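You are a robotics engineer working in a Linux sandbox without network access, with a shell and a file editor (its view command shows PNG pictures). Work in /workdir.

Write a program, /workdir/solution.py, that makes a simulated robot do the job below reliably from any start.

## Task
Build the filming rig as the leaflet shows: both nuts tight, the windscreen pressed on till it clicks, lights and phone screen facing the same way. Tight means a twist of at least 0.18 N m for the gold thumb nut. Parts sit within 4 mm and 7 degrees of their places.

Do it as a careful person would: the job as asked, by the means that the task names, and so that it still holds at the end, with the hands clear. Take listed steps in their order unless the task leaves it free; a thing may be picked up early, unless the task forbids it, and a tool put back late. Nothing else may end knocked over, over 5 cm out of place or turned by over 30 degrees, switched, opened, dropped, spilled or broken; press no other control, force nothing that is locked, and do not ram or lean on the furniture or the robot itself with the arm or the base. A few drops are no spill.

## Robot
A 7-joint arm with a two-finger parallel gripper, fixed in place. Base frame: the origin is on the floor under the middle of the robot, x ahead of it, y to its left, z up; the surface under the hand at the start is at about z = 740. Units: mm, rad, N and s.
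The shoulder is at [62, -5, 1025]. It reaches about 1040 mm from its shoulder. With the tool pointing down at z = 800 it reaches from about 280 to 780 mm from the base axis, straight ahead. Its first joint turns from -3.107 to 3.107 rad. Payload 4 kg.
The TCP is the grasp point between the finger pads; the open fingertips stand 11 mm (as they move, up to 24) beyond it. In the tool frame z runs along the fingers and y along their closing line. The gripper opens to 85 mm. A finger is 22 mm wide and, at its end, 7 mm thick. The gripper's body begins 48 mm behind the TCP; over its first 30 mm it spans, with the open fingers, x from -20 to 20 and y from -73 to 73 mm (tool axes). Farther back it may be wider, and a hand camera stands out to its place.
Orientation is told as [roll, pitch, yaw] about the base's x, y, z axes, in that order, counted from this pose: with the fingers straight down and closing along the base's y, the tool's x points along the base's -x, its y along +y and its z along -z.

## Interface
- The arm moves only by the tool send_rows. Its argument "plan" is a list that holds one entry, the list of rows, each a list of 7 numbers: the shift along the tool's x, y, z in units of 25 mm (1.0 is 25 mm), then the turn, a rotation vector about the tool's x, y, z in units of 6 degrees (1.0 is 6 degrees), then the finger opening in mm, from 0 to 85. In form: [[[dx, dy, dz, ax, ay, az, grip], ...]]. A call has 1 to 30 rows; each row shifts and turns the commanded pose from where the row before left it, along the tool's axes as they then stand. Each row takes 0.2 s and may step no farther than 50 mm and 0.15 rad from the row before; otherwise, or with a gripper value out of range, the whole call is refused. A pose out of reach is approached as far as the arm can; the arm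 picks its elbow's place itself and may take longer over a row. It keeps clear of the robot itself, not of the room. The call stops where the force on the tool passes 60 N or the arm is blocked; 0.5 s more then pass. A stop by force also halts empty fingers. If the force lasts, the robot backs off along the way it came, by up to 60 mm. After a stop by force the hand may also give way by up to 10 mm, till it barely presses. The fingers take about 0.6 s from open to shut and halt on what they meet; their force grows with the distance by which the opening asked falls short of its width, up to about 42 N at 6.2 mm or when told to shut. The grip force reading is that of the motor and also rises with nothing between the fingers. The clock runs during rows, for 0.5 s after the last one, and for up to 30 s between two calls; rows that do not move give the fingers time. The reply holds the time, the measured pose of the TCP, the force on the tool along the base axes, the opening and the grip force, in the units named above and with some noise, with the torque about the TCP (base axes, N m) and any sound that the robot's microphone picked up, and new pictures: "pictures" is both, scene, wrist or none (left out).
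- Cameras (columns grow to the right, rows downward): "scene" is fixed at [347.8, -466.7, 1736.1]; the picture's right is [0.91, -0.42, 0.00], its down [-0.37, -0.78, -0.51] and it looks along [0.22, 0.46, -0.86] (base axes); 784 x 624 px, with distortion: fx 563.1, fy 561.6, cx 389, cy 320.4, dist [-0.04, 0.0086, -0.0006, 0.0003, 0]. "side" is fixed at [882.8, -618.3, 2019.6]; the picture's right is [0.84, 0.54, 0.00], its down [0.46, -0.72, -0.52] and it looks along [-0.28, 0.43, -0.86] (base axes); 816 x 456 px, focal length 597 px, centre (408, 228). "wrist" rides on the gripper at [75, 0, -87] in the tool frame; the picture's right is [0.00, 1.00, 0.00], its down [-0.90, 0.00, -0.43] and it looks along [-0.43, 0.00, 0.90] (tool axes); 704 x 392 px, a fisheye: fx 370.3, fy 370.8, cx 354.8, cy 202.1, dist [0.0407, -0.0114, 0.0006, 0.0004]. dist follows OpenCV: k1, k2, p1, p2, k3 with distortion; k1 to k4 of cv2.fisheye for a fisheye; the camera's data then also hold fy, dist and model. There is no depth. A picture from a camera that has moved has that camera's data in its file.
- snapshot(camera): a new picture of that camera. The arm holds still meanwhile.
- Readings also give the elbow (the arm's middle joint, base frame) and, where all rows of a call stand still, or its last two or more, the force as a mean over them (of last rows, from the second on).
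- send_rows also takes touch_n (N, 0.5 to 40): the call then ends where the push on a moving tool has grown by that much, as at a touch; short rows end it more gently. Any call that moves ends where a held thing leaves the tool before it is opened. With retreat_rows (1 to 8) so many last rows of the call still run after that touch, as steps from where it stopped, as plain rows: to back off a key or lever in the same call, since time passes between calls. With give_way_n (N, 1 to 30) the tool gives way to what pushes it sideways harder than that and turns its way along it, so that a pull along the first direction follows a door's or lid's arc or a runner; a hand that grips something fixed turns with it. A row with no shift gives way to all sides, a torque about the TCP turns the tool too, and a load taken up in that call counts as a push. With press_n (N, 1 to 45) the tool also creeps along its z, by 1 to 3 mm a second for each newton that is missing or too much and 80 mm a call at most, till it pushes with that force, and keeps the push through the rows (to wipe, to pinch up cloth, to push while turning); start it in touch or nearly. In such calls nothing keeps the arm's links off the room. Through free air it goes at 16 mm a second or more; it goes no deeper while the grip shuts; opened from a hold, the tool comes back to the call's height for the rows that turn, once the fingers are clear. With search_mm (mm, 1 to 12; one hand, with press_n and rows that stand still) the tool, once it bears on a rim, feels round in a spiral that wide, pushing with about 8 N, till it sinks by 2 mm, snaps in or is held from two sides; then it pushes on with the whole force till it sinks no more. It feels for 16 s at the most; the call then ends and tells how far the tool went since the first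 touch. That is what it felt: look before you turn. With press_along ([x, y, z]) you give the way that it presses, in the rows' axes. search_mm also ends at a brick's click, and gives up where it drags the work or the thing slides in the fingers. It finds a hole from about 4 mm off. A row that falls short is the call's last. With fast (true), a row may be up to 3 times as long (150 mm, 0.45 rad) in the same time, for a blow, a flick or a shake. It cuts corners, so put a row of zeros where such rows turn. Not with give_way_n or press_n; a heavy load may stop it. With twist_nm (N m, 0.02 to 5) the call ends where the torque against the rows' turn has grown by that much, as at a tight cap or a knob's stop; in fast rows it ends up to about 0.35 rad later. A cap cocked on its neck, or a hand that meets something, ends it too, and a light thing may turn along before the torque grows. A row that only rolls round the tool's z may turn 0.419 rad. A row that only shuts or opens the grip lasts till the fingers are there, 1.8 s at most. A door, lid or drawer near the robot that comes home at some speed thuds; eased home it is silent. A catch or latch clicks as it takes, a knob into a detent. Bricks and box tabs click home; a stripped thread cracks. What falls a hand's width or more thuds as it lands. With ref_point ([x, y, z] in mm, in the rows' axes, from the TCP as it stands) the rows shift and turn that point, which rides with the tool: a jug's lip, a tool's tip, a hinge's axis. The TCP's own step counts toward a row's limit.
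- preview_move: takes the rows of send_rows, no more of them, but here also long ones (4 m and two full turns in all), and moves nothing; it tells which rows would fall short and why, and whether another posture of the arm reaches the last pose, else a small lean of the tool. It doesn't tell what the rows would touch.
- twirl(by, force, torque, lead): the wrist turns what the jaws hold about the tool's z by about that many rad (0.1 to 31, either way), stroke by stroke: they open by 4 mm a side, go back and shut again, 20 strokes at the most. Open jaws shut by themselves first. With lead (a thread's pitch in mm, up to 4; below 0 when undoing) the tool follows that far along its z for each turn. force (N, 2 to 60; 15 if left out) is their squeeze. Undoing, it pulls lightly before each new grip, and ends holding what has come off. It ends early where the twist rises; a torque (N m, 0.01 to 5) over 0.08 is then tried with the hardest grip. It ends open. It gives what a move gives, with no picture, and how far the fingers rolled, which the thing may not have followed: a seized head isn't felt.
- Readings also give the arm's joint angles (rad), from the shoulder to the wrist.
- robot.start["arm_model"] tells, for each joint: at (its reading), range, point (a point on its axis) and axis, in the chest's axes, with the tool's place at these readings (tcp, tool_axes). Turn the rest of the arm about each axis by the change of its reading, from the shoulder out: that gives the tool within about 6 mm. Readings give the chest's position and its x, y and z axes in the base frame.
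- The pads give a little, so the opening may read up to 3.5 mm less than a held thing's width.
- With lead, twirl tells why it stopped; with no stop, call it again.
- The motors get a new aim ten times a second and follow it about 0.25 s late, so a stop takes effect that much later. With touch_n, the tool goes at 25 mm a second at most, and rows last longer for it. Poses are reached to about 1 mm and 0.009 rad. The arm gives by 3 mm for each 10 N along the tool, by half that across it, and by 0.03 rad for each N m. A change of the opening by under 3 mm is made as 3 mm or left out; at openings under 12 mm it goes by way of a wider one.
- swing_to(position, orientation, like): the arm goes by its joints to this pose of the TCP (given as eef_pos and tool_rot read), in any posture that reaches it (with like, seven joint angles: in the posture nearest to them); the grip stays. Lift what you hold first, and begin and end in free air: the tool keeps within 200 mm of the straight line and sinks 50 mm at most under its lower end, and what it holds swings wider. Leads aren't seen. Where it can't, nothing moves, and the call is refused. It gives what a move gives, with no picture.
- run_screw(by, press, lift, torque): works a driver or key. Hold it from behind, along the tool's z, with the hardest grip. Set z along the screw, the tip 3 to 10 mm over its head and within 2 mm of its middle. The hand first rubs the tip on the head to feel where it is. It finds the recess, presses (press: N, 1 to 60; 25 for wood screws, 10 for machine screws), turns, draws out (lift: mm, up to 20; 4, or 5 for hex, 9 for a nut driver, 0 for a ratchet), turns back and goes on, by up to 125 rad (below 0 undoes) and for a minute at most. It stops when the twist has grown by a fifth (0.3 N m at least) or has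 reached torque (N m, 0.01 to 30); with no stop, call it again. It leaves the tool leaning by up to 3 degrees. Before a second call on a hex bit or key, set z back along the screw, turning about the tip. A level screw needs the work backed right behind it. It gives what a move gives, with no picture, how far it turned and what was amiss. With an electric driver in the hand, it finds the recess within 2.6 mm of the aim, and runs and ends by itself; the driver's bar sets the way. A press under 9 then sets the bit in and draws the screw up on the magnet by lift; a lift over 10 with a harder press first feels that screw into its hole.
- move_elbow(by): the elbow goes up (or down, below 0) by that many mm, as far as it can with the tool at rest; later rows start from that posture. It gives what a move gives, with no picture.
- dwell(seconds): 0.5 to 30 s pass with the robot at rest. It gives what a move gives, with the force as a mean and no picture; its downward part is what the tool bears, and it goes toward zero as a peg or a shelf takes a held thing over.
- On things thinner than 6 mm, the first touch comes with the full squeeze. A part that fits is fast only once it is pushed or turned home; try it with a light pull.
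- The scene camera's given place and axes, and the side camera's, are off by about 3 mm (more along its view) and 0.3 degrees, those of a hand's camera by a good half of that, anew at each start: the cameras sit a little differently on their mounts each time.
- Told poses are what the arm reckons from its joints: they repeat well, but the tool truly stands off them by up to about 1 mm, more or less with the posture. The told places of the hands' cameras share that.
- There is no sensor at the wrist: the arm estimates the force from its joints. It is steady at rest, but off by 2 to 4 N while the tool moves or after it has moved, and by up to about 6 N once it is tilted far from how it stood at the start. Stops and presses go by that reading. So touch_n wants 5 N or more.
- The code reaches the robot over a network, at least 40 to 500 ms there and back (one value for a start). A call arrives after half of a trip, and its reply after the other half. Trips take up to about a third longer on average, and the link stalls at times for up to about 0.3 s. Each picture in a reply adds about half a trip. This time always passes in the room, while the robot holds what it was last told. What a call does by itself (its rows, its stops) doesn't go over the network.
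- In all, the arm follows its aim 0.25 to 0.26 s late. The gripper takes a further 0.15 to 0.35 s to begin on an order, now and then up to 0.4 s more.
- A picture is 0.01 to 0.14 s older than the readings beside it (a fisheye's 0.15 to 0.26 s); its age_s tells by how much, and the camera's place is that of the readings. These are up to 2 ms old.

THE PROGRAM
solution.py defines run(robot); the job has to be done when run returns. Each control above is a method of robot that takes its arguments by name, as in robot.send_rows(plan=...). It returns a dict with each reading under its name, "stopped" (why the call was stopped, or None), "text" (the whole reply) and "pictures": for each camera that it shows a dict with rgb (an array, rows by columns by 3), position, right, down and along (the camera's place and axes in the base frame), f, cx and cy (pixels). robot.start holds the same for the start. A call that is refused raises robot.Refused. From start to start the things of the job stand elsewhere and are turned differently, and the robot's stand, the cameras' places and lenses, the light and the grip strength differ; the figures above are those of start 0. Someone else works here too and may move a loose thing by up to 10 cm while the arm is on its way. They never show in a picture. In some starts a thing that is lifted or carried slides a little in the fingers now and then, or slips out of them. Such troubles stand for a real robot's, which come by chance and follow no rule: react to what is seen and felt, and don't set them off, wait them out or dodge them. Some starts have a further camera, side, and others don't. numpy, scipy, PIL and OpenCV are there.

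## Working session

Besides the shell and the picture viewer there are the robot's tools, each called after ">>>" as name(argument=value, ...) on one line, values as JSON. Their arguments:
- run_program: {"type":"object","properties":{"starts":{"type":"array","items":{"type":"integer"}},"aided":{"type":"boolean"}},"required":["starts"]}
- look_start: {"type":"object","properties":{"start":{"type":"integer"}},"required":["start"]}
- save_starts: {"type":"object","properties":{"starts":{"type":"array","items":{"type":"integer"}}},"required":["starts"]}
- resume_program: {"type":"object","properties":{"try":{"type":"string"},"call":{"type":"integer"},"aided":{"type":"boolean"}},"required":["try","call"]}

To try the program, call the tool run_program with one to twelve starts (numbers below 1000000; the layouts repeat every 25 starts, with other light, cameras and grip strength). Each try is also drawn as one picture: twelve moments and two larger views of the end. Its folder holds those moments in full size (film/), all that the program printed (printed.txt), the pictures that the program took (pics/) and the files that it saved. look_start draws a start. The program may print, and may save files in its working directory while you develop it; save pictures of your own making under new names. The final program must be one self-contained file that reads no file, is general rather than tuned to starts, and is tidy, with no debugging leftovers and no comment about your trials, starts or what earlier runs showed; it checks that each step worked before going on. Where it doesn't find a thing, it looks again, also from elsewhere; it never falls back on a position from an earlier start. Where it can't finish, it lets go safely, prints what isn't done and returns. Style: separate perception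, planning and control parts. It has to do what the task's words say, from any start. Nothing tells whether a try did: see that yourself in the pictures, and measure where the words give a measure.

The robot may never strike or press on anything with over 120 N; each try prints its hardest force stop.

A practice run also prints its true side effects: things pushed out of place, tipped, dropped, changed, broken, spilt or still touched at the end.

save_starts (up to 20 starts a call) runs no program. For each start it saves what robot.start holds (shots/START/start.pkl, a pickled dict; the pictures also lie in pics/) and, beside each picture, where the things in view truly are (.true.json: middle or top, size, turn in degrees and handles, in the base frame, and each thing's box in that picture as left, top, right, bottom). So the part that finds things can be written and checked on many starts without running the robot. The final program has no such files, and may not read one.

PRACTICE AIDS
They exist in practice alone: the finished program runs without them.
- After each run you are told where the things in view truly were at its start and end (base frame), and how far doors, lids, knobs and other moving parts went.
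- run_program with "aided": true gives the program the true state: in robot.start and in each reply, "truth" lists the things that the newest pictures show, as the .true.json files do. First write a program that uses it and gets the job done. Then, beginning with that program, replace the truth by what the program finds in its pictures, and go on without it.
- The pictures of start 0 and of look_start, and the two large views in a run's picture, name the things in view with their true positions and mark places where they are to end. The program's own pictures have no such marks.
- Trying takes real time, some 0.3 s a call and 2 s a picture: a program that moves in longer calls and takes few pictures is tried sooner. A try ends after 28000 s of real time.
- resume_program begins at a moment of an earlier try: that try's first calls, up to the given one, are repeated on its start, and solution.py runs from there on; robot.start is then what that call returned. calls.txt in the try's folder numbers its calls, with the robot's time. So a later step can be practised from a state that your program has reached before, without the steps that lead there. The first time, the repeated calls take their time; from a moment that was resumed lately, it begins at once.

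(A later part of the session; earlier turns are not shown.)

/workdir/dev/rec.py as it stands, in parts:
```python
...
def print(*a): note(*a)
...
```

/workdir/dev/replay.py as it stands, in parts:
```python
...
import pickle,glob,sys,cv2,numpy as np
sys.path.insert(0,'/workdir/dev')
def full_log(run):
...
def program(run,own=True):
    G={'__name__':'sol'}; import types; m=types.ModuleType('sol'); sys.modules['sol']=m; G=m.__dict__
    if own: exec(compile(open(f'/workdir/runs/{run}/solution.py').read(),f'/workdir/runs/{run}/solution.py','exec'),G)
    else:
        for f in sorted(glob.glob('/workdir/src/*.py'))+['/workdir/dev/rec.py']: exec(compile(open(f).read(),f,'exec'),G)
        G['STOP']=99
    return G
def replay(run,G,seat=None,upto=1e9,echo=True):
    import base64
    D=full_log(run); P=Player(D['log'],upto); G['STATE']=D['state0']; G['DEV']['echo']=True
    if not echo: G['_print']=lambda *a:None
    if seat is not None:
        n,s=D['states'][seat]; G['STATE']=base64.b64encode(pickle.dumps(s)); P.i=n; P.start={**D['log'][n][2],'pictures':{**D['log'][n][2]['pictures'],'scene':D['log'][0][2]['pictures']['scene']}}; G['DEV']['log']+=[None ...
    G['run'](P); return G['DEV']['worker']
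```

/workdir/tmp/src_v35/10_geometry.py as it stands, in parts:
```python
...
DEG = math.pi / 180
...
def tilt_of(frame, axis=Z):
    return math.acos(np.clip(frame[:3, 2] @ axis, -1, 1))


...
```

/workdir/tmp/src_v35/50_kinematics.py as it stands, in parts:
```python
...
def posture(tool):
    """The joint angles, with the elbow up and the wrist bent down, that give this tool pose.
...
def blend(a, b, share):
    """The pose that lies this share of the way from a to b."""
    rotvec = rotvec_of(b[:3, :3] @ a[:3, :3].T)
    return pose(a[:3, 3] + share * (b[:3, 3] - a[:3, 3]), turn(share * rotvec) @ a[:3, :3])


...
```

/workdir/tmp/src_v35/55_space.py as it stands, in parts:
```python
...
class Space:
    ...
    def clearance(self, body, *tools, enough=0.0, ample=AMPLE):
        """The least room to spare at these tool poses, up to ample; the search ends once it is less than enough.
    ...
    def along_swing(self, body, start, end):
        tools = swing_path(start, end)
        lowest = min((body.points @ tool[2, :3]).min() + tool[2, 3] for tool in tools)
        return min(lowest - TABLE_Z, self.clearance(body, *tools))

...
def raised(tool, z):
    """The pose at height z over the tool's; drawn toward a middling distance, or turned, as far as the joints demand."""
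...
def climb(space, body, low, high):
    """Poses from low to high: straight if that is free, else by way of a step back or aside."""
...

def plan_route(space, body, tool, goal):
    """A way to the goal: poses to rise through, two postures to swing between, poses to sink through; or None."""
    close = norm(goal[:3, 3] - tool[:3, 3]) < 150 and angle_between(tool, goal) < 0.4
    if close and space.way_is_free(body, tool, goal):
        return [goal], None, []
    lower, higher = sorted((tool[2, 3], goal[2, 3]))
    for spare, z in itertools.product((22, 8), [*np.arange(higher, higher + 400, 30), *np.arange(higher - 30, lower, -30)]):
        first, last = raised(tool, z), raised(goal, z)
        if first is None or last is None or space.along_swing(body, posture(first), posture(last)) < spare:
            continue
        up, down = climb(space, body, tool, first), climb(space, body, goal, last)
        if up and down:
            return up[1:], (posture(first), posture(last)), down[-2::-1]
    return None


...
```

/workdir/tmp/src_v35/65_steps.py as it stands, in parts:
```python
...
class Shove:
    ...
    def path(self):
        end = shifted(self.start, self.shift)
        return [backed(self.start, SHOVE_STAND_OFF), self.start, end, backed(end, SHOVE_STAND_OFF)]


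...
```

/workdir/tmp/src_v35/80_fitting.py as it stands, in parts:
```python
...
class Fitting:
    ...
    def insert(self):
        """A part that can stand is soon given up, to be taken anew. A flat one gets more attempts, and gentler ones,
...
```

```bash
cd /workdir && cat src/60_grasps.py src/65_steps.py | head -520
```

```text
# =====================================================================================
# Planning: how to take a part and bring it to its place
# =====================================================================================

STAND_OFF, LIFT, HOVER = 50.0, 28.0, 18.0


@dataclass
class Grasp:
    hand: np.ndarray       # the tool's pose in the part's frame
    width: float
    opening: float         # of the fingers on the way in
    lean: float            # the part rolls by this angle as the fingers shut
    cost: float

    @property
    def release(self):
        return min(self.width + 8, WIDEST)

    def tool_at(self, kind, frame):
        """The tool's pose to take a part that lies at this frame."""
        tool = frame @ self.hand
        if not self.lean:
            return tool
        rolled = turned_about(frame, self.lean * tool[:3, 0], apply(frame, kind.middle))
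        sunk = apply(frame, kind.skin)[:, 2].min() - apply(rolled, kind.skin)[:, 2].min()
        return shifted(rolled, sunk * Z) @ self.hand


@dataclass
class Target:
    frame: np.ndarray      # the part's pose at the end
    seat: Seat = None      # without one, the part is only set on the table, to be taken anew
    cost: float = 0.0      # of all that remains to be done with it

    @property
    def drop(self):
        """The length of the last, straight way down."""
        return HOVER + (self.seat.entry if self.seat else 5)

    @property
    def steepest(self):
        """How far the hand may tilt: a nut is turned from above, and what cannot stand may need a level hand."""
        if not self.seat:
            return 62 * DEG
        return (3 if self.seat.kind is NUT else 62 if self.seat.kind.stands else 92) * DEG


@dataclass
class Transfer:
    grasp: Grasp
    target: Target
    cost: float


def backed(tool, distance):
    return shifted(tool, -distance * tool[:3, 2])


def grasp_choices(thing):
    """All ways to take a thing from above; each is a list of grasps that differ in depth and opening."""
    rot = thing.frame[:3, :3]
    level = math.atan2(-rot[2, 0], rot[2, 1])
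    for hold in thing.kind.holds:
        axes = [heading(level + a * DEG) for a in range(0, 180, 15)] if hold.axis is None else [hold.axis]
        leans = (0,) if hold.axis is None or is_stored(thing) else (0, 6 * DEG, -6 * DEG, 12 * DEG, -12 * DEG)
        openings = sorted({min(hold.width + extra, WIDEST) for extra in (16, 8)}, reverse=True)
        for axis, angle in itertools.product(axes, np.arange(-180, 180, 7.5) * DEG):
            approach = turn(angle * axis) @ (-Z if abs(axis[2]) < 0.5 else X)
            if abs(rot[2] @ axis) > 0.66 or rot[2] @ approach > -0.45:
                continue
            for side, lean in itertools.product((1, -1), leans):
                hand = pose(hold.spot, np.array([np.cross(side * axis, approach), side * axis, approach]).T)
                slant = rot[2] @ hand[:3, 0]
                if hold.cornered and tilt_of(thing.frame) > 1 and abs(slant) > 0.06:
                    hand = shifted(hand, math.copysign(11, slant) * hand[:3, 0])
                cost = hold.cost + 0.8 * math.acos(min(-rot[2] @ approach, 1)) ** 2 + (1 + 8 * abs(lean)) * (lean != 0)
                cost += 8 * max(abs(rot[2] @ axis) - 0.33, 0)
                cost += 3 * sum(angle_between(hand, failed) < 0.35 for failed in thing.failed)
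                yield [Grasp(backed(hand, tip_reach(hold.width) - depth), hold.width, opening, lean,
                             cost + 0.15 * i + 0.3 * j)
                       for j, opening in enumerate(openings) for i, depth in enumerate(hold.depths)]


def crowding(clearance):
    return 2.0 * max(0.0, 1 - clearance / 10) ** 2 if clearance >= 0 else math.inf


def room_cost(space, grasp, opening, tool):
    """The cost of coming in or leaving with the fingers this far open, and of having them shut there."""
    shut, wide = hand_body(round(grasp.width)), hand_body(round(opening))
    if space.clearance(shut, tool, ample=0) < 0 or space.clearance(wide, tool, ample=0) < 0:
        return math.inf
    return crowding(space.clearance(wide, *(backed(tool, d) for d in (8, 20, 35, STAND_OFF)), ample=10))


def lift_cost(space, kind, grasp, tool, lift):
    """The cost of getting away with the load: straight up, or out from under something."""
    laden = laden_body(grasp.width, kind, inv(grasp.hand))
    lifted, need = shifted(tool, lift * Z), 1 if space.caution == 1 else -1.5
    if space.clearance(hand_body(round(grasp.width)), shifted(tool, lift / 2 * Z), ample=0) < 0:
        return math.inf
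    for cost, way in ((0, Z), (1, unit(tool[:3, 2] * (-1, -1, 0)))):
        if space.clearance(laden, *(shifted(lifted, d * way) for d in range(0, 100, 18)), enough=need, ample=1) >= need:
            return cost
    return math.inf


def reaching_cost(grasp, target, bound=math.inf):
    """The target's own cost and that of the arm's posture there; infinite if it passes the bound."""
    tool = target.frame @ grasp.hand
    tilt = tilt_of(tool, -Z)
    cost = target.cost + 1.6 * tilt ** 2
    if tilt > target.steepest or cost >= bound:
        return math.inf
    return cost + strain_along(shifted(tool, target.drop * Z), tool, backed(tool, STAND_OFF))


def placing_cost(space, kind, grasp, target):
    tool = target.frame @ grasp.hand
    cost = room_cost(space, grasp, grasp.release, tool)
    return cost if cost < math.inf and lift_cost(space, kind, grasp, tool, target.drop) == 0 else math.inf


def best_target(space, kind, grasp, targets):
    """Where a part that is already held can go most easily; None if to none of the targets.
    It is set down by touch, so it may sit a little deeper in the fingers than was planned."""
    best, bound = None, math.inf
    for cost, target in sorted(((reaching_cost(grasp, t), t) for t in targets), key=lambda pair: pair[0]):
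        short = replace(target, frame=shifted(target.frame, (2 if target.seat else 4.5) * Z))
        cost += placing_cost(space, kind, grasp, short) if cost < bound else 0
        if cost < bound:
            best, bound = target, cost
    return best


def still_fits(space, grasp, target):
    """Whether a part that has slid in the fingers can go into its seat all the same."""
    tool, off = shifted(target.frame @ grasp.hand, 3 * Z), grasp.hand[:3, 3]
    if target.seat.kind is NUT and (norm(off[:2]) > 1.5 or off[2] - tip_reach(grasp.width) > 10):
        return False
    room = space.clearance(hand_body(round(grasp.release)), *(backed(tool, d) for d in (0, 25, STAND_OFF)), enough=-1)
    return reaching_cost(grasp, target) < math.inf and room >= -1


class TransferPlanner:
    """Finds the grasp that suits both where a thing lies and where it is to go."""

    def __init__(self, world, thing):
        self.thing, self.kind = thing, thing.kind
        self.space = Space(world, thing)
        self.picks, self.pick_costs = [], {}
        for grasps in grasp_choices(thing):
            tool = grasps[0].tool_at(thing.kind, thing.frame)
            strain = strain_along(backed(tool, STAND_OFF), tool, shifted(tool, LIFT * Z))
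            if strain < math.inf:
                self.picks.append((grasps[0].cost + 0.5 * strain, tool, grasps))
        self.picks.sort(key=lambda pick: pick[0])

    def pick_cost(self, grasp):
        if id(grasp) not in self.pick_costs:
            tool = grasp.tool_at(self.kind, self.thing.frame)
            cost = room_cost(self.space, grasp, grasp.opening, tool)
            if cost < math.inf:
                fingers = apply(grasp.hand, hand_body(round(grasp.opening)).points)
                fingers = fingers[(np.abs(fingers - self.kind.middle) < self.kind.size / 2 + 2).all(1)]
                fits = self.kind.shape.solids.distances(fingers).min(initial=1) >= 1
                cost += lift_cost(self.space, self.kind, grasp, tool, LIFT) if fits else math.inf
            self.pick_costs[id(grasp)] = cost
        return self.pick_costs[id(grasp)]

    def can_take(self, bound=math.inf):
        return any(cost + self.pick_cost(grasp) < bound for cost, _, grasps in self.picks if cost < bound for grasp in grasps)

    def best(self, targets, bound=math.inf):
        """The cheapest transfer to one of the targets, if there is one that costs less than the bound."""
        best, slack = None, 0.1
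        for base_cost, pick_tool, grasps in self.picks if targets else []:
            if base_cost + min(target.cost for target in targets) + slack >= bound:
                break
            places = []
            for target in targets:
                cost = base_cost + 0.05 * angle_between(pick_tool, target.frame @ grasps[0].hand)
                places.append((cost + reaching_cost(grasps[0], target, bound - slack - cost), target))
            for (cost, target), grasp in itertools.product(sorted(places, key=lambda p: p[0]), grasps):
                cost += grasp.cost - grasps[0].cost
                if cost + slack < bound and cost + self.pick_cost(grasp) < bound:
                    cost += self.pick_cost(grasp) + placing_cost(self.space, self.kind, grasp, target)
                    if cost < bound:
                        best, bound = Transfer(grasp, target, cost), cost
                    slack += 0.03 * (best is not None)
        return best

# =====================================================================================
# Planning: the steps of the build
# =====================================================================================

REGRASP, FAILED = 3.5, 100.0
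DRAG_LEVER, DRAG_GRIP, SHOVE_STAND_OFF = 100.0, 72.0, 70.0


def seat_targets(world, seat):
    """The poses, all equally right, that the part may have in its seat."""
    return [Target(frame, seat) for frame in seat.kind.alike(world.the(seat.host).frame @ pose(seat.place))]


def seat_room(world, seat):
    """How far a part, in its seat and on the way down to it, stays from all that is not part of the rig.
    For a nut, the hand that turns it counts too."""
    space = Space(world, *(t for t in world.things if t.seat or t.kind in (BASE, seat.kind)))
    frames = [target.frame for target in seat_targets(world, seat)]
    if seat.kind is NUT:
        return space.clearance(hand_body(42), *(frame @ pose(26 * Z, FINGERS_DOWN) for frame in frames))
    return space.clearance(part_body(seat.kind), *(shifted(frames[0], up * Z) for up in range(0, 70, 14)))


def pressing_pose(world, thing):
    """The tool's pose and the fingers' opening with which the fingertips touch a seated part's top.
    Its height is reckoned from the table's, which is known better than the camera sees it."""
    kind, opening, space = thing.kind, 20 if thing.kind is MOUNT else 0, Space(world, thing)
    top = kind.skin[norm(kind.skin[:, :2]) < 17, 2].max() + TABLE_Z - world.the(BASE).frame[2, 3]
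    tools = [thing.frame @ pose((top + tip_reach(opening)) * Z, turn(yaw * Z) @ FINGERS_DOWN)
             for yaw in np.arange(4) * math.pi / 2]
    return min(tools, key=lambda tool: strain_along(shifted(tool, (HOVER + thing.seat.entry) * Z), tool)
               + crowding(space.clearance(hand_body(opening), tool))), opening


def topmost(world, thing):
    """The part through which a part of the rig can be pressed down."""
    over = [rider for rider in world.riders(thing) if norm(rider.frame[:2, 3] - thing.frame[:2, 3]) < 10]
    return max([thing] + over, key=lambda part: part.frame[2, 3])


def room_round(solids, places):
    """How far each of these places on the table is from anything that stands beside or over it."""
    return np.min([solids.distances(places * (1, 1, 0) + (TABLE_Z + z) * Z).min(1) for z in (10, 70, 130)], axis=0)


def free_places(world, thing, count=3):
    """Roomy places on the table, within easy reach and away from where the bar will be."""
    places = np.array([SHOULDER * (1, 1, 0) + far * heading(a) + TABLE_Z * Z
                       for far in range(320, 650, 25) for a in spread(-2, 2, 0.06)])
    places = places[world.inset(places) > 45 + thing.kind.radius]
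    solids = Solids.union([world.solids(thing), BAR.shape.solids.moved(world.the(BASE).frame)])
    room = room_round(solids, places) - thing.kind.radius
    worth = np.where(room > 8, np.minimum(room, 90) - 0.15 * np.abs(norm(places[:, :2] - SHOULDER[:2]) - 470), -np.inf)
    found = []
    while len(found) < count and np.isfinite(worth.max(initial=-np.inf)):
        found.append(places[worth.argmax()])
        worth[norm(places - found[-1]) < 110] = -np.inf
    return found


def resting_poses(kind, down, place):
    return [kind.resting(down, place, yaw) for yaw in spread(0, 2 * math.pi, math.pi / 4)]


def relays(world, thing, frames, onward, bound):
    """Those of the poses on the table from which the thing can go on to one of the onward targets."""
    found = []
    for frame in frames:
        second = TransferPlanner(*world.with_moved(thing, frame)).best(onward, bound - REGRASP)
        if second:
            rolls = [0] if thing.kind.turns or tilt_of(frame) < 0.1 else spread(0, 2 * math.pi, math.pi / 6)
            found += [Target(frame @ pose(rot=turn(a * Z)), cost=second.cost + REGRASP) for a in rolls]
            bound = min(bound, second.cost + REGRASP + 2)
    return found


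def turned_targets(world, berth, quarters):
    return [Target(world.the(berth.host).frame @ pose(berth.place, turn(q * math.pi / 2 * Z)), berth) for q in quarters]


def block_targets(world, kind):
    """The poses in which a flat part can go back into the block that it came from."""
    return [target for stored, block_kind, place in STORES if stored is kind for block in world.all(block_kind)
            if norm(apply(block.frame, np.array(place)) - world.origins[kind]) < 8
            for target in turned_targets(world, Seat(0, kind, block_kind, place, 18, 7, 0),
                                         range(4) if block_kind is PEG_BLOCK else (1, 3))]


def berth_targets(world, seat):
    """Where a part that cannot stand can be stuck upright, to be taken anew:
    turned another way in its own seat, or in its block."""
    pegged = seat.kind in (RING_LIGHT, POP_SHIELD)
    quarters = [q for q in (1, 2, 3) if (pegged if q % 2 else seat.kind.turns == 1)]
    return turned_targets(world, replace(seat, panel=0), quarters) + block_targets(world, seat.kind)


def plan_transfer(world, thing, seat=None, detour=False):
    """The next transfer that brings a thing toward its seat, or (without one) toward standing at a free place.
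    Where that takes more than one grasp, the thing is first stood up or laid down handier;
    a part in its block goes by such a detour only if asked to."""
    kind, planner = thing.kind, TransferPlanner(world, thing)
    onward = seat_targets(world, seat) if seat else []
    best = planner.best(onward)
    if (is_stored(thing) and (best or not detour)) or (best and best.cost < REGRASP + 1.5) or not planner.can_take():
        return best
    places = free_places(world, thing)
    for rank, place in enumerate(places if kind.stands else []):
        frames = resting_poses(kind, kind.downs[0], place)
        standing = (relays(world, thing, frames, onward[:kind.turns or 12], FAILED) if seat
                    else [Target(frame, cost=REGRASP) for frame in frames])
        onward += [replace(target, cost=target.cost + 0.2 * rank) for target in standing]
    for berth in berth_targets(world, seat) if seat and not kind.stands else []:
        onward += [replace(berth, cost=relay.cost + 5) for relay in relays(world, thing, [berth.frame], onward[:kind.turns], FAILED)]
    best = planner.best(onward)
    lying = sorted(kind.downs[kind.stands:], key=lambda down: thing.frame[2, :3] @ unit(down))
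    for down, place in itertools.product([] if is_stored(thing) else lying, places):
        bound = best.cost if best else FAILED
        if bound < 2 * REGRASP + 3:
            break
        better = planner.best(relays(world, thing, resting_poses(kind, down, place), onward, bound), bound)
        if better or best:
            return better or best
    return best


def plan_parking(world, thing, grasp):
    """Where a held part can be set down: best standing at a free place, else lying, else where it lay.
    What cannot stand may be left at a slant, from which it sinks onto its face."""
    kind = thing.kind
    targets = [] if is_stored(thing) else [Target(thing.frame, cost=5)]
    slants = (0,) if kind.stands else (0, 0.3, 0.6, 1.0, 1.6)
    for place, down, slant in itertools.product(free_places(world, thing), kind.downs, slants):
        cost = 0 if kind.stands and down is kind.downs[0] else 3 + 3 * slant
        targets += [Target(frame, cost=cost) for some in resting_poses(kind, unit(down) - slant * Z, place)
                    for frame in (kind.alike(some) if not kind.turns else [some])]
    return best_target(Space(world, thing), kind, grasp, targets)


@dataclass
class Shove:
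    """The shut fingertips move a thing over the table: they push it from behind, or press on its top and draw it along."""
    start: np.ndarray      # the tool's pose before it moves the thing
    shift: np.ndarray
    on_top: bool

    @property
    def path(self):
        end = shifted(self.start, self.shift)
        return [backed(self.start, SHOVE_STAND_OFF), self.start, end, backed(end, SHOVE_STAND_OFF)]


def top_spots(thing, way):
    """Level places on a flat thing's top, from its middle forward."""
    skin = apply(thing.frame, thing.kind.skin)
    for ahead in range(0, round(thing.kind.radius), 10):
        spot = thing.middle + ahead * way
        tops = [skin[norm((skin - spot - 8 * side)[:, :2]) < 6, 2].max(initial=0) for side in (X, Y, -X, -Y)]
        if TABLE_Z < min(tops) and max(tops) < min(min(tops) + 2.5, TABLE_Z + 25):
            yield np.append(spot[:2], max(tops))


def shoving_stands(world, thing, way):
    """Yields the tool poses at which the fingertips can begin to move a thing this way, and whether they are on top."""
    body, space, own = hand_body(0), Space(world, thing), Space(World(world.table, [thing]))
    behind = [np.append((thing.middle - back * way)[:2], TABLE_Z + 1.8) for back in range(10, round(thing.kind.radius) + 60, 5)]
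    on_top = [spot + 4 * Z for spot in top_spots(thing, way)]
    leans = [(0, 0)] + list(itertools.product((25, 45, 57, 66), (0, 90, -90, 180, 45, -45, 135, -135)))
    for (tilt, toward), quarters in itertools.product(leans, range(4)):
        bearing = bearing_of(way) + toward * DEG
        rot = turn(tilt * DEG * heading(bearing - math.pi / 2)) @ turn((bearing + quarters * math.pi / 2) * Z) @ FINGERS_DOWN
        points = body.points @ rot.T
        tip = points[points[:, 2] < points[:, 2].min() + 0.5].mean(0)
        if norm(tip) > 35 or posture(pose(thing.middle - tip, rot)) is None:
            continue
        pushing = (pose(spot - tip, rot) for spot in behind)
        pushing = (tool for tool in pushing
                   if own.clearance(body, *(backed(tool, d) for d in range(0, 61, 15)), enough=3, ample=4) > 3)
        for tool, pressing in [*((pose(spot - tip, rot), True) for spot in on_top),
                               *((tool, False) for tool in itertools.islice(pushing, 1))]:
            if space.clearance(body, *(backed(tool, d) for d in np.linspace(0, SHOVE_STAND_OFF, 7)), enough=1, ample=2) > 1:
                yield tool, pressing


def has_room(space, shove):
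    path = shove.path
    tools = [blend(a, b, share) for a, b in zip(path[1:], path[2:]) for share in np.linspace(1, 0, 8, endpoint=False)]
    return strain_along(*path) < math.inf and space.clearance(hand_body(0), *tools, enough=1, ample=2) > 1


def plan_shove(world, thing):
    """How to move a thing that cannot be taken where it lies to a place where it can, or at least farther into the open.
    None if there is no way."""
    space, body = Space(world, thing), part_body(thing.kind).moved(shifted(thing.frame, 2 * Z))
    need = min(space.clearance(body, np.eye(4), enough=-np.inf), 1) - 1.5
    bearings = bearing_of(SHOULDER - thing.middle) + np.array(sorted(range(-180, 180, 15), key=abs)) * DEG
    stands = functools.lru_cache(lambda bearing: list(shoving_stands(world, thing, heading(bearing))))
    best, most = None, room_round(space.solids, thing.middle[None])[0] + 4
    for far, bearing in itertools.product((50, 85, 120, 25), bearings):
        way = heading(bearing)
        end = shifted(thing.frame, far * way)
        if (world.inset(apply(end, thing.kind.skin)).min() < 30
                or space.clearance(body, *(pose(d * way) for d in range(10, far + 11, 10)), enough=need) < need):
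            continue
        shoves = (Shove(tool, (far + 6) * way, on_top) for tool, on_top in stands(bearing))
        shove = next((shove for shove in shoves if has_room(space, shove)), None)
        if shove:
            planner = TransferPlanner(*world.with_moved(thing, end))
            if planner.can_take(3):
                return shove
            worth = room_round(space.solids, thing.middle[None] + far * way)[0] + 1000 * planner.can_take(8)
            if worth > most:
                best, most = shove, worth
    return best


def plan_step(world, seat, detour):
    """The loose thing that gets into the seat most easily, and its next transfer; (None, None) if none does."""
    plans = [(thing, plan_transfer(world, thing, seat, detour)) for thing in world.loose(seat.kind)]
    return min((p for p in plans if p[1]), key=lambda p: p[1].cost, default=(None, None))


def hemmed_in(world, thing, grasp):
    """Whether a thing, or the hand that takes it, passes the rig too narrowly to count on it before the rig stands."""
    rig = Space(world, *(other for other in world.things if not other.seat))
    tool = grasp.tool_at(thing.kind, thing.frame)
    return min(rig.clearance(hand_body(round(grasp.opening)), tool, backed(tool, STAND_OFF / 2), shifted(tool, LIFT * Z)),
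               rig.clearance(part_body(thing.kind), shifted(thing.frame, LIFT * Z))) < 3


def rehearse(world, base_frame, bound=math.inf):
    """What each step of the build would cost with the base at this pose, and which things lie awkwardly for it.
    Ends early once the sum passes the bound."""
    trial, costs, awkward = world.with_moved(world.the(BASE), base_frame)[0], [], []
    for seat in trial.open_seats():
        targets, spare = seat_targets(trial, seat), trial.loose(seat.kind)
        cost, thing = 2 * crowding(seat_room(trial, seat) / 1.5 - 2), spare[0]
        if cost < FAILED:
            limit = FAILED if is_stored(thing) or seat.kind is BAR else REGRASP + 2
            plans = [(TransferPlanner(trial, thing).best(targets, limit), thing) for thing in spare]
            plan, thing = min(plans, key=lambda pair: pair[0].cost if pair[0] else FAILED)
            if not plan and limit < FAILED:
                awkward.append(world.things[trial.things.index(thing)])
                frames = (frame for place in free_places(trial, thing, 2)
                          for frame in resting_poses(thing.kind, thing.kind.downs[0], place)[::3])
                plan = next((relay for frame in frames for relay in relays(trial, thing, [frame], targets, 10)), None)
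                cost += 2
            elif plan and is_stored(thing) and hemmed_in(trial, thing, plan.grasp):
                cost += FAILED / 2
            cost += plan.cost if plan else FAILED
        costs.append(min(cost, FAILED))
        thing.frame, thing.seat = targets[0].frame, seat
        if sum(costs) > bound:
            break
    return costs, awkward


@dataclass
class Drag:
    """The base is drawn along by one post: it slides lengthwise, and turns about its other end."""
    side: int
    angle: float
    slide: float

    def base_at(self, frame, share=1.0):
        pivot = apply(frame, -self.side * DRAG_LEVER * X)
        return turned_about(frame @ pose(share * self.slide * X), share * self.angle * Z, pivot)

    def tools(self, frame, yaw):
        hand = pose((self.side * POST_X, 0, DRAG_GRIP), turn(yaw * Z) @ FINGERS_DOWN)
        return [self.base_at(frame, share) @ hand for share in np.linspace(0, 1, 7)]


def drag_path(world, drag):
    """The tool's poses for a drag, or None if the base or the hand has no room for it."""
    base = world.the(BASE)
    space = Space(world, base)
    frames = [drag.base_at(base.frame, share) for share in (0.3, 0.6, 1, 1.1)]
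    if space.clearance(part_body(BASE).moved(pose(6 * Z)), *frames) < 4:
        return None
    paths = [drag.tools(base.frame, yaw) for yaw in (0, math.pi)]
    paths = [path for path in paths if strain_along(*path) < math.inf and space.clearance(hand_body(40), *path) > 4]
    return min(paths, key=lambda path: strain_along(*path), default=None)


def rig_has_room(world, base_frame):
    trial = world.with_moved(world.the(BASE), base_frame)[0]
    for seat in trial.open_seats():
        if seat_room(trial, seat) < 4:
            return False
        thing = trial.loose(seat.kind)[0]
        thing.frame, thing.seat = seat_targets(trial, seat)[0].frame, seat
    return True


def plan_site(world, first_frame, drag_cost):
    """Chooses which way the rig faces and whether the base is first drawn a little aside, staying near its first pose.
    Gives the turn of the base's frame for that facing, the drag or None, and the things that will lie awkwardly."""
    now = world.the(BASE).frame
    drags = [Drag(side, angle * DEG, slide) for side in (1, -1) for angle in (0, 10, -10, 17, -17, 24, -24)
             for slide in (0, 15, -15, 28, -28, 40, -40) if angle or slide]
    best, bound, workable = None, math.inf, 0
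    for drag in [None] + sorted(drags, key=lambda drag: 4 * abs(drag.angle) + 0.03 * abs(drag.slide)):
        frame = drag.base_at(now) if drag else now
        if drag and (norm(frame[:3, 3] - first_frame[:3, 3]) > 44 or abs(frame[:3, 0] @ first_frame[:3, 1]) > 0.42):
            continue
        for facing in (np.eye(4), HALF_TURN):
            if not drag or (rig_has_room(world, frame @ facing) and drag_path(world, drag)):
                costs, awkward = rehearse(world, frame @ facing, bound)
                cost = sum(costs) + (drag_cost if drag else 0)
                if cost < bound:
                    best, bound = (facing, drag, awkward), cost
                workable += 1 if bound < FAILED / 2 else 0.2
        if bound < 28 or workable >= 5:
            break
    return best
```

```bash
cd /workdir && export OMP_NUM_THREADS=1 OPENBLAS_NUM_THREADS=1 && cat > tmp/r273.py <<'P'
import sys; sys.path.insert(0,'/workdir/dev')
from replay import *
G=program('045_start273'); 
calls=[]
pr=G['plan_route']
def plan_route(space,body,tool,goal):
    r=pr(space,body,tool,goal); calls.append((space,body,tool,goal,r)); return r
G['plan_route']=plan_route
w=replay('045_start273',G,seat=10,upto=338)
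globals().update({k:v for k,v in G.items() if k not in('run','print','plan_route')})
for space,body,tool,goal,r in calls:
    print(tool[:3,3],goal[:3,3],round(tilt_of(goal,-Z)/DEG),r is not None,posture(goal))
space,body,tool,goal,r=[c for c in calls if c[4] is None][0]
print('clear',space.clearance(body,tool,enough=-99),space.clearance(body,goal,enough=-99))
lower,higher=sorted((tool[2,3],goal[2,3]))
for z in np.arange(higher,higher+400,30):
    first,last=raised(tool,z),raised(goal,z)
    if first is None or last is None: print(z,first is None,last is None); continue
    print(z,first[:3,3],last[:3,3],round(space.along_swing(body,posture(first),posture(last)),1),climb(space,body,tool,first) is not None,climb(space,body,goal,last) is not None, round(space.clearance(body,*[blend(tool,first,s) for s in np.linspace(0,1,40)],enough=-99),1))
P
python3 tmp/r273.py 2>&1 | tail -40
```

```text
[326] === seat 10 light filter t 1058.1 cpu 2.86
[326] take light filter cost 0.01 w 3 tilt 8 up-tilt 8
[332]   refit light filter 0.55(0.68/0.87/84) [-1.    0.08  0.02] [-0.05  0.01  0.03] 
[334]   refit light filter 0.70(0.80/0.90/166) [ 0.16 -0.25  0.22] [-0.12  0.04  0.03] 
[336]   width 2.6
[337]   learn [-0.04 -0.14  0.  ] [ 0.15 -0.02  0.06] 
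[ 481.73  306.52 1011.54] [499.93 511.65 945.09] 8 True [ 0.8   1.08  0.    0.4  -0.13  1.7  -1.26]
[499.93 511.65 945.09] [508.55 529.7  870.09] 8 True [ 0.81  1.18  0.    0.42 -0.13  1.58 -1.26]
[501.94 532.83 848.77] [ 617.85  163.35 1021.4 ] 8 True [ 0.21  0.7   0.    0.93 -0.13  1.53 -1.43]
Traceback (most recent call last):
  File "/workdir/tmp/r273.py", line 13, in <module>
    space,body,tool,goal,r=[c for c in calls if c[4] is None][0]
                           ~~~~~~~~~~~~~~~~~~~~~~~~~~~~~~~~~~^^^
IndexError: list index out of range
```

```bash
cd /workdir && export OMP_NUM_THREADS=1 OPENBLAS_NUM_THREADS=1 && sed -i 's/^space,body,tool,goal,r=\[c for.*/space,body,tool,goal,r=calls[-1]; print([p[:3,3] for p in r[0]],[p[:3,3] for p in r[2]]) if r else None/' tmp/r273.py && python3 tmp/r273.py 2>&1 | tail -22; sed -i 's/seat=10,upto=338/seat=None,upto=338,echo=False/' tmp/r273.py; time python3 tmp/r273.py 2>&1 | tail -20
```

```text
[334]   refit light filter 0.70(0.80/0.90/166) [ 0.16 -0.25  0.22] [-0.12  0.04  0.03] 
[336]   width 2.6
[337]   learn [-0.04 -0.14  0.  ] [ 0.15 -0.02  0.06] 
[ 481.73  306.52 1011.54] [499.93 511.65 945.09] 8 True [ 0.8   1.08  0.    0.4  -0.13  1.7  -1.26]
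[499.93 511.65 945.09] [508.55 529.7  870.09] 8 True [ 0.81  1.18  0.    0.42 -0.13  1.58 -1.26]
[501.94 532.83 848.77] [ 617.85  163.35 1021.4 ] 8 True [ 0.21  0.7   0.    0.93 -0.13  1.53 -1.43]
[array([506.62, 530.41, 888.42]), array([481.51, 510.87, 961.4 ])] []
clear 9.16087055603532 30.0
1021.4026875666577 [ 471.29  499.88 1021.4 ] [ 617.85  163.35 1021.4 ] 7.1 True True -3.4
1051.4026875666577 [ 461.07  488.9  1051.4 ] [ 617.85  163.35 1051.4 ] 9.1 False True -5.0
1081.4026875666577 [ 450.86  477.91 1081.4 ] [ 617.85  163.35 1081.4 ] 30.0 False True -6.0
1111.4026875666577 [ 430.43  455.95 1111.4 ] [ 617.85  163.35 1111.4 ] 30.0 False True -9.3
1141.4026875666577 [ 358.92  379.06 1141.4 ] [ 529.9   144.25 1141.4 ] 30.0 False True -13.4
1171.4026875666577 [ 338.49  357.1  1171.4 ] [ 471.26  131.52 1171.4 ] 30.0 False True -13.6
1201.4026875666577 True False
1231.4026875666577 True True
1261.4026875666577 True True
1291.4026875666577 True True
1321.4026875666577 True True
1351.4026875666577 True True
1381.4026875666577 True True
1411.4026875666577 True True
[ 482.36  307.29 1011.73] [499.93 511.65 945.09] 8 True [ 0.8   1.08  0.    0.4  -0.13  1.7  -1.26]
[499.93 511.65 945.09] [508.55 529.7  870.09] 8 True [ 0.81  1.18  0.    0.42 -0.13  1.58 -1.26]
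[501.94 532.83 848.77] [ 486.    116.28 1021.39] 8 False [ 0.17  0.35  0.    1.51 -0.14  1.3  -1.36]
[501.94 532.83 848.77] [502.73 532.98 856.57] 8 True [ 0.82  1.19  0.    0.44 -0.13  1.55 -1.26]
[array([502.73, 532.98, 856.57])] []
clear 9.176285411751792 11.037688676405933
856.5708319059189 [501.94 532.83 856.57] [502.73 532.98 856.57] 9.9 True True 9.2
886.5708319059189 [501.94 532.83 886.57] [502.73 532.98 886.57] 9.4 True True 9.2
916.5708319059189 [491.72 521.85 916.57] [492.51 521.99 916.57] 4.6 True True -1.6
946.5708319059189 [491.72 521.85 946.57] [482.29 511.01 946.57] 8.3 True True 1.7
976.5708319059189 [481.51 510.87 976.57] [482.29 511.01 976.57] 20.2 True True -2.2
1006.5708319059189 [ 471.29  499.88 1006.57] [ 472.07  500.03 1006.57] 7.0 True True -4.7
1036.570831905919 [ 461.07  488.9  1036.57] [ 461.85  489.05 1036.57] -4.1 True True -5.6
1066.570831905919 [ 450.86  477.91 1066.57] [ 451.63  478.07 1066.57] 21.8 False False -7.3
1096.570831905919 [ 440.64  466.93 1096.57] [ 441.41  467.09 1096.57] 30.0 False False -7.4
1126.570831905919 [ 379.35  401.03 1126.57] [ 369.88  390.23 1126.57] 30.0 False False -14.4
1156.570831905919 [ 328.27  346.11 1156.57] [ 329.    346.31 1156.57] 30.0 False False -13.7
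1186.570831905919 [ 348.7   368.08 1186.57] [ 339.22  357.29 1186.57] 30.0 False False -13.5
1216.570831905919 True True
1246.570831905919 True True
real	2m1.631s
user	1m58.653s
sys	0m2.301s
```

```bash
cd /workdir && awk -F'[][]' '$2>=60 && $2<=260' runs/045_start266/notes.txt | cut -c1-150 | head -120; echo; awk -F'[][]' '$2>=60 && $2<=170' runs/045_start274/notes.txt | cut -c1-150 | head -70
```

```text
[62]   refit battery 0.89(0.97/1.00/70) [-1.1  -0.    0.13] [ 0.   -0.   -0.08] 
[64]   refit battery 0.85(0.90/0.98/141) [ 0.04 -0.39  0.03] [-0.   -0.    0.06] 
[66]   width 46.1
[67]   learn [ 0.88 -0.1   0.02] [ 0.02  0.25 -0.03] 
[71]   load  [-0.08 -0.06  0.  ] [-0.01 -0.05  0.04] 
[71]   host base 0.58(0.74/0.80/263) [-0.16 -0.39 -0.26] [ 0.   -0.02 -0.01] 
[73]   load  [-0.05 -0.03  0.  ] [-0.01 -0.04  0.07] 
[73]   host base 0.54(0.70/0.79/399) [-0.06  0.1  -0.15] [-0.17 -0.21 -0.11] 
[80]     push 18 felt 18.2 over floor 3.2
[80]   enter True ((0, 0),) [True, False] short 4.2 [-0.09  0.11]
[84]     push 24 felt 23.4 over floor 6.7
[84]   home False 3.7
[87]   seated battery 0.83(0.91/0.99/70) [0.82 0.41 5.65] [ 1.67 -3.25  0.28] 
[96]     push 35 felt 33.8 over floor 9.7
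[97]   PRESSED battery 35.0 short 5.66 []
[107]     push 47 felt 46.0 over floor 9.7
[108]   PRESSED battery 47.25 short 5.66 []
[108] Setback: the battery does not go home.
[108] REVIEW
[126]   refit rig 0.59(0.72/0.82/1057) [ 1.07  0.32 -0.59] [0.01 0.1  0.08] 
[131]   refit rig 0.58(0.73/0.80/624) [-0.44 -0.11  1.53] [-0.03  0.08  0.  ] 
[131] === seat 0 battery t 287.7 cpu 85.42
[131] take battery cost 0.0 w 46 tilt 0 up-tilt 0
[135]   refit battery 0.68(0.76/0.98/65) [0.92 0.49 0.2 ] [ 0.01 -0.01 -1.56] 
[137]   refit battery 0.65(0.70/0.98/139) [-0.75 -0.41  0.79] [ 0.02 -0.03  1.  ] 
[139]   width 46.1
[140]   learn [ 0.72 -0.12 -0.  ] [ 0.08 -0.13 -0.47] 
[143]   load  [-0.01 -0.01 -0.01] [ 0.   -0.3  -0.04] 
[143]   host base 0.57(0.74/0.79/267) [-0.72 -0.27 -0.74] [ 0.1  -0.02  0.05] 
[145]   load  [-0.02  0.03 -0.  ] [-0.   -0.32  0.02] 
[145]   host base 0.54(0.69/0.79/398) [-0.07  0.11  0.08] [-0.2  -0.09 -0.1 ] 
[151]     push 18 felt 17.6 over floor 5.4
[151]   enter False ((0, 0),) [True, False] short 6.38 [ 0.4  -0.17]
[154] REFUSED swing_to it found no way there; nothing moved
[157]   SHOWN [-0.98  0.07  1.  ] [-0.46 -4.9  -0.13] 
[158] REFUSED swing_to it found no way there; nothing moved
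[161]   load  [-0.   -0.08  0.01] [ 0.01 -0.04  0.05] 
[161]   host base 0.53(0.67/0.79/520) [-0.01  0.01 -0.12] [-0.01 -0.07  0.07] 
[168]     push 18 felt 17.8 over floor 3.8
[168]   enter True ((0, 0),) [True, False] short 4.83 [ 0.62 -0.26]
[171]     push 24 felt 22.1 over floor 7.3
[171]   home False 4.33
[174]   seated battery 0.83(0.92/0.99/70) [1.45 0.76 5.73] [ 1.98 -2.89 -0.02] 
[183]     push 35 felt 34.4 over floor 9.7
[184]   PRESSED battery 35.0 short 5.65 []
[194]     push 47 felt 46.7 over floor 9.6
[195]   PRESSED battery 47.25 short 5.55 []
[195] Setback: the battery does not go home.
[195] REVIEW
[213]   refit rig 0.59(0.73/0.82/1056) [ 1.3   0.31 -0.76] [ 0.07  0.16 -0.07] 
[218]   refit rig 0.60(0.76/0.80/617) [-0.47 -0.23  1.23] [0.01 0.06 0.07] 
[218] === seat 0 battery t 437.6 cpu 94.56
[218] take battery cost 0.0 w 46 tilt 0 up-tilt 0
[222]   refit battery 0.68(0.75/0.98/69) [0.82 0.23 0.12] [ 0.01 -0.01 -1.43] 
[224]   refit battery 0.66(0.70/0.98/140) [-0.28 -0.17  0.84] [ 0.03 -0.03  0.42] 
[226]   width 46.3
[227]   learn [ 0.83 -0.1   0.  ] [ 0.11 -0.05 -0.53] 
[230]   load  [-0.1  -0.04 -0.01] [ 0.   -0.4  -0.02] 
[230]   host base 0.58(0.73/0.80/264) [-0.37 -0.25 -0.45] [ 0.09 -0.06  0.04] 
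[232]   load  [-0.07 -0.03 -0.01] [ 0.   -0.37 -0.03] 
[232]   host base 0.55(0.70/0.80/393) [-0.18  0.1   0.1 ] [-0.09 -0.2  -0.04] 
[237]     push 18 felt 16.1 over floor 5.1
[237]   enter True ((0, 0),) [True, False] short 6.12 [-0.08  0.36]
[241]     push 24 felt 23.1 over floor 8.7
[241]   home False 5.72
[244]   seated battery 0.83(0.93/0.98/70) [0.31 0.22 5.46] [ 2.15 -3.31 -0.25] 
[253]     push 35 felt 33.8 over floor 4.7
[254]   PRESSED battery 35.0 short 0.72 []
[254] === seat 1 bar t 496.1 cpu 96.63
[254] take bar cost 0.15 w 30 tilt 0 up-tilt 0
[257]   refit bar 0.80(0.84/1.00/99) [-0.84 -0.74  0.81] [-0.01  0.   -0.06] 
[259]   refit bar 0.83(0.85/1.00/216) [-0.31 -0.07  0.79] [ 0.01 -0.02  0.  ] 

[61]   refit battery 0.90(0.98/1.00/73) [ 0.87 -0.13  0.17] [ 0.    0.01 -0.08] 
[63]   refit battery 0.89(0.96/0.97/150) [-0.02 -0.01  0.  ] [-0.01 -0.02 -0.06] 
[65]   width 46.0
[66]   learn [-0.04 -0.05  0.01] [0.03 0.41 0.05] 
[71]   load  [-0.06 -0.02  0.01] [0.   0.06 0.06] 
[71]   host base 0.59(0.75/0.81/272) [ 0.36  0.2  -0.45] [-0.03  0.11  0.21] 
[73]   load  [-0.01 -0.    0.01] [0.   0.03 0.04] 
[73]   host base 0.54(0.68/0.81/412) [-0.05 -0.02  0.03] [-0.04  0.04 -0.05] 
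[79]     push 18 felt 17.3 over floor 3.6
[79]   enter True ((0, 0),) [True, False] short 4.6 [ 0.25 -0.1 ]
[83]     push 24 felt 23.3 over floor 7.0
[83]   home False 4.0
[86]   seated battery 0.71(0.89/0.87/74) [-0.17  1.17  5.57] [ 4.05 -1.04 -0.02] 
[95]     push 35 felt 34.2 over floor 8.8
[96]   PRESSED battery 35.0 short 4.78 []
[105]     push 47 felt 46.1 over floor 8.7
[106]   PRESSED battery 47.25 short 4.68 []
[106] Setback: the battery does not go home.
[106] REVIEW
[113] REFUSED swing_to it found no way there; nothing moved
[116] REFUSED swing_to it found no way there; nothing moved
[125]   refit rig 0.58(0.72/0.82/1105) [-0.75 -0.18  0.5 ] [-0.09 -0.08 -0.22] 
[130]   refit rig 0.58(0.72/0.81/650) [ 0.27  0.29 -0.26] [-0.01 -0.08  0.13] 
[130] === seat 0 battery t 288.2 cpu 75.14
[130] take battery cost 0.0 w 46 tilt 0 up-tilt 0
[134]   refit battery 0.61(0.70/0.97/56) [-0.44  1.34 -0.33] [ 0.02 -0.01  1.53] 
[136]   refit battery 0.61(0.66/0.97/116) [ 0.16  1.13 -0.26] [ 0.01 -0.01 -0.62] 
[138]   width 46.5
[139]   learn [0.48 0.06 0.01] [-0.17  0.25  0.29] 
[142]   load SLIP [-1.4  -0.01 -1.25] [-0.07  4.93  0.11] 
[142]   host base 0.62(0.80/0.79/256) [-0.07 -0.68 -0.39] [ 0.11 -0.23 -0.16] 
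[146]   SHOWN [-1.06  0.12  1.39] [-0.32  4.94  0.34] 
[149]   load SLIP [-0.49  0.07 -1.53] [-0.01 -1.41 -0.02] 
[149]   host base 0.58(0.74/0.79/393) [-0.08  0.03 -0.04] [ 0.06  0.02 -0.02] 
[153]   SHOWN [-0.04 -0.15 -0.15] [-0.12 -0.12  0.38] 
[156]   load SLIP [-0.5   0.12 -1.32] [-0.   -1.34 -0.17] 
[156]   host base 0.56(0.71/0.80/529) [0.06 0.04 0.04] [0.05 0.01 0.01] 
[160]   SHOWN [ 0.04 -0.07 -0.03] [-0.12  0.02  0.14] 
[163]   load SLIP [-0.52  0.13 -1.33] [-0.   -1.36 -0.25] 
[163]   host base 0.52(0.65/0.81/411) [-0.08  0.15  0.21] [ 0.07 -0.01 -0.1 ] 
[165]   enter True ((0, 0),) [True, False] short 3.79 [0.55 0.3 ]
[170]     push 24 felt 22.8 over floor 1.4
[170]   home False -1.61
```

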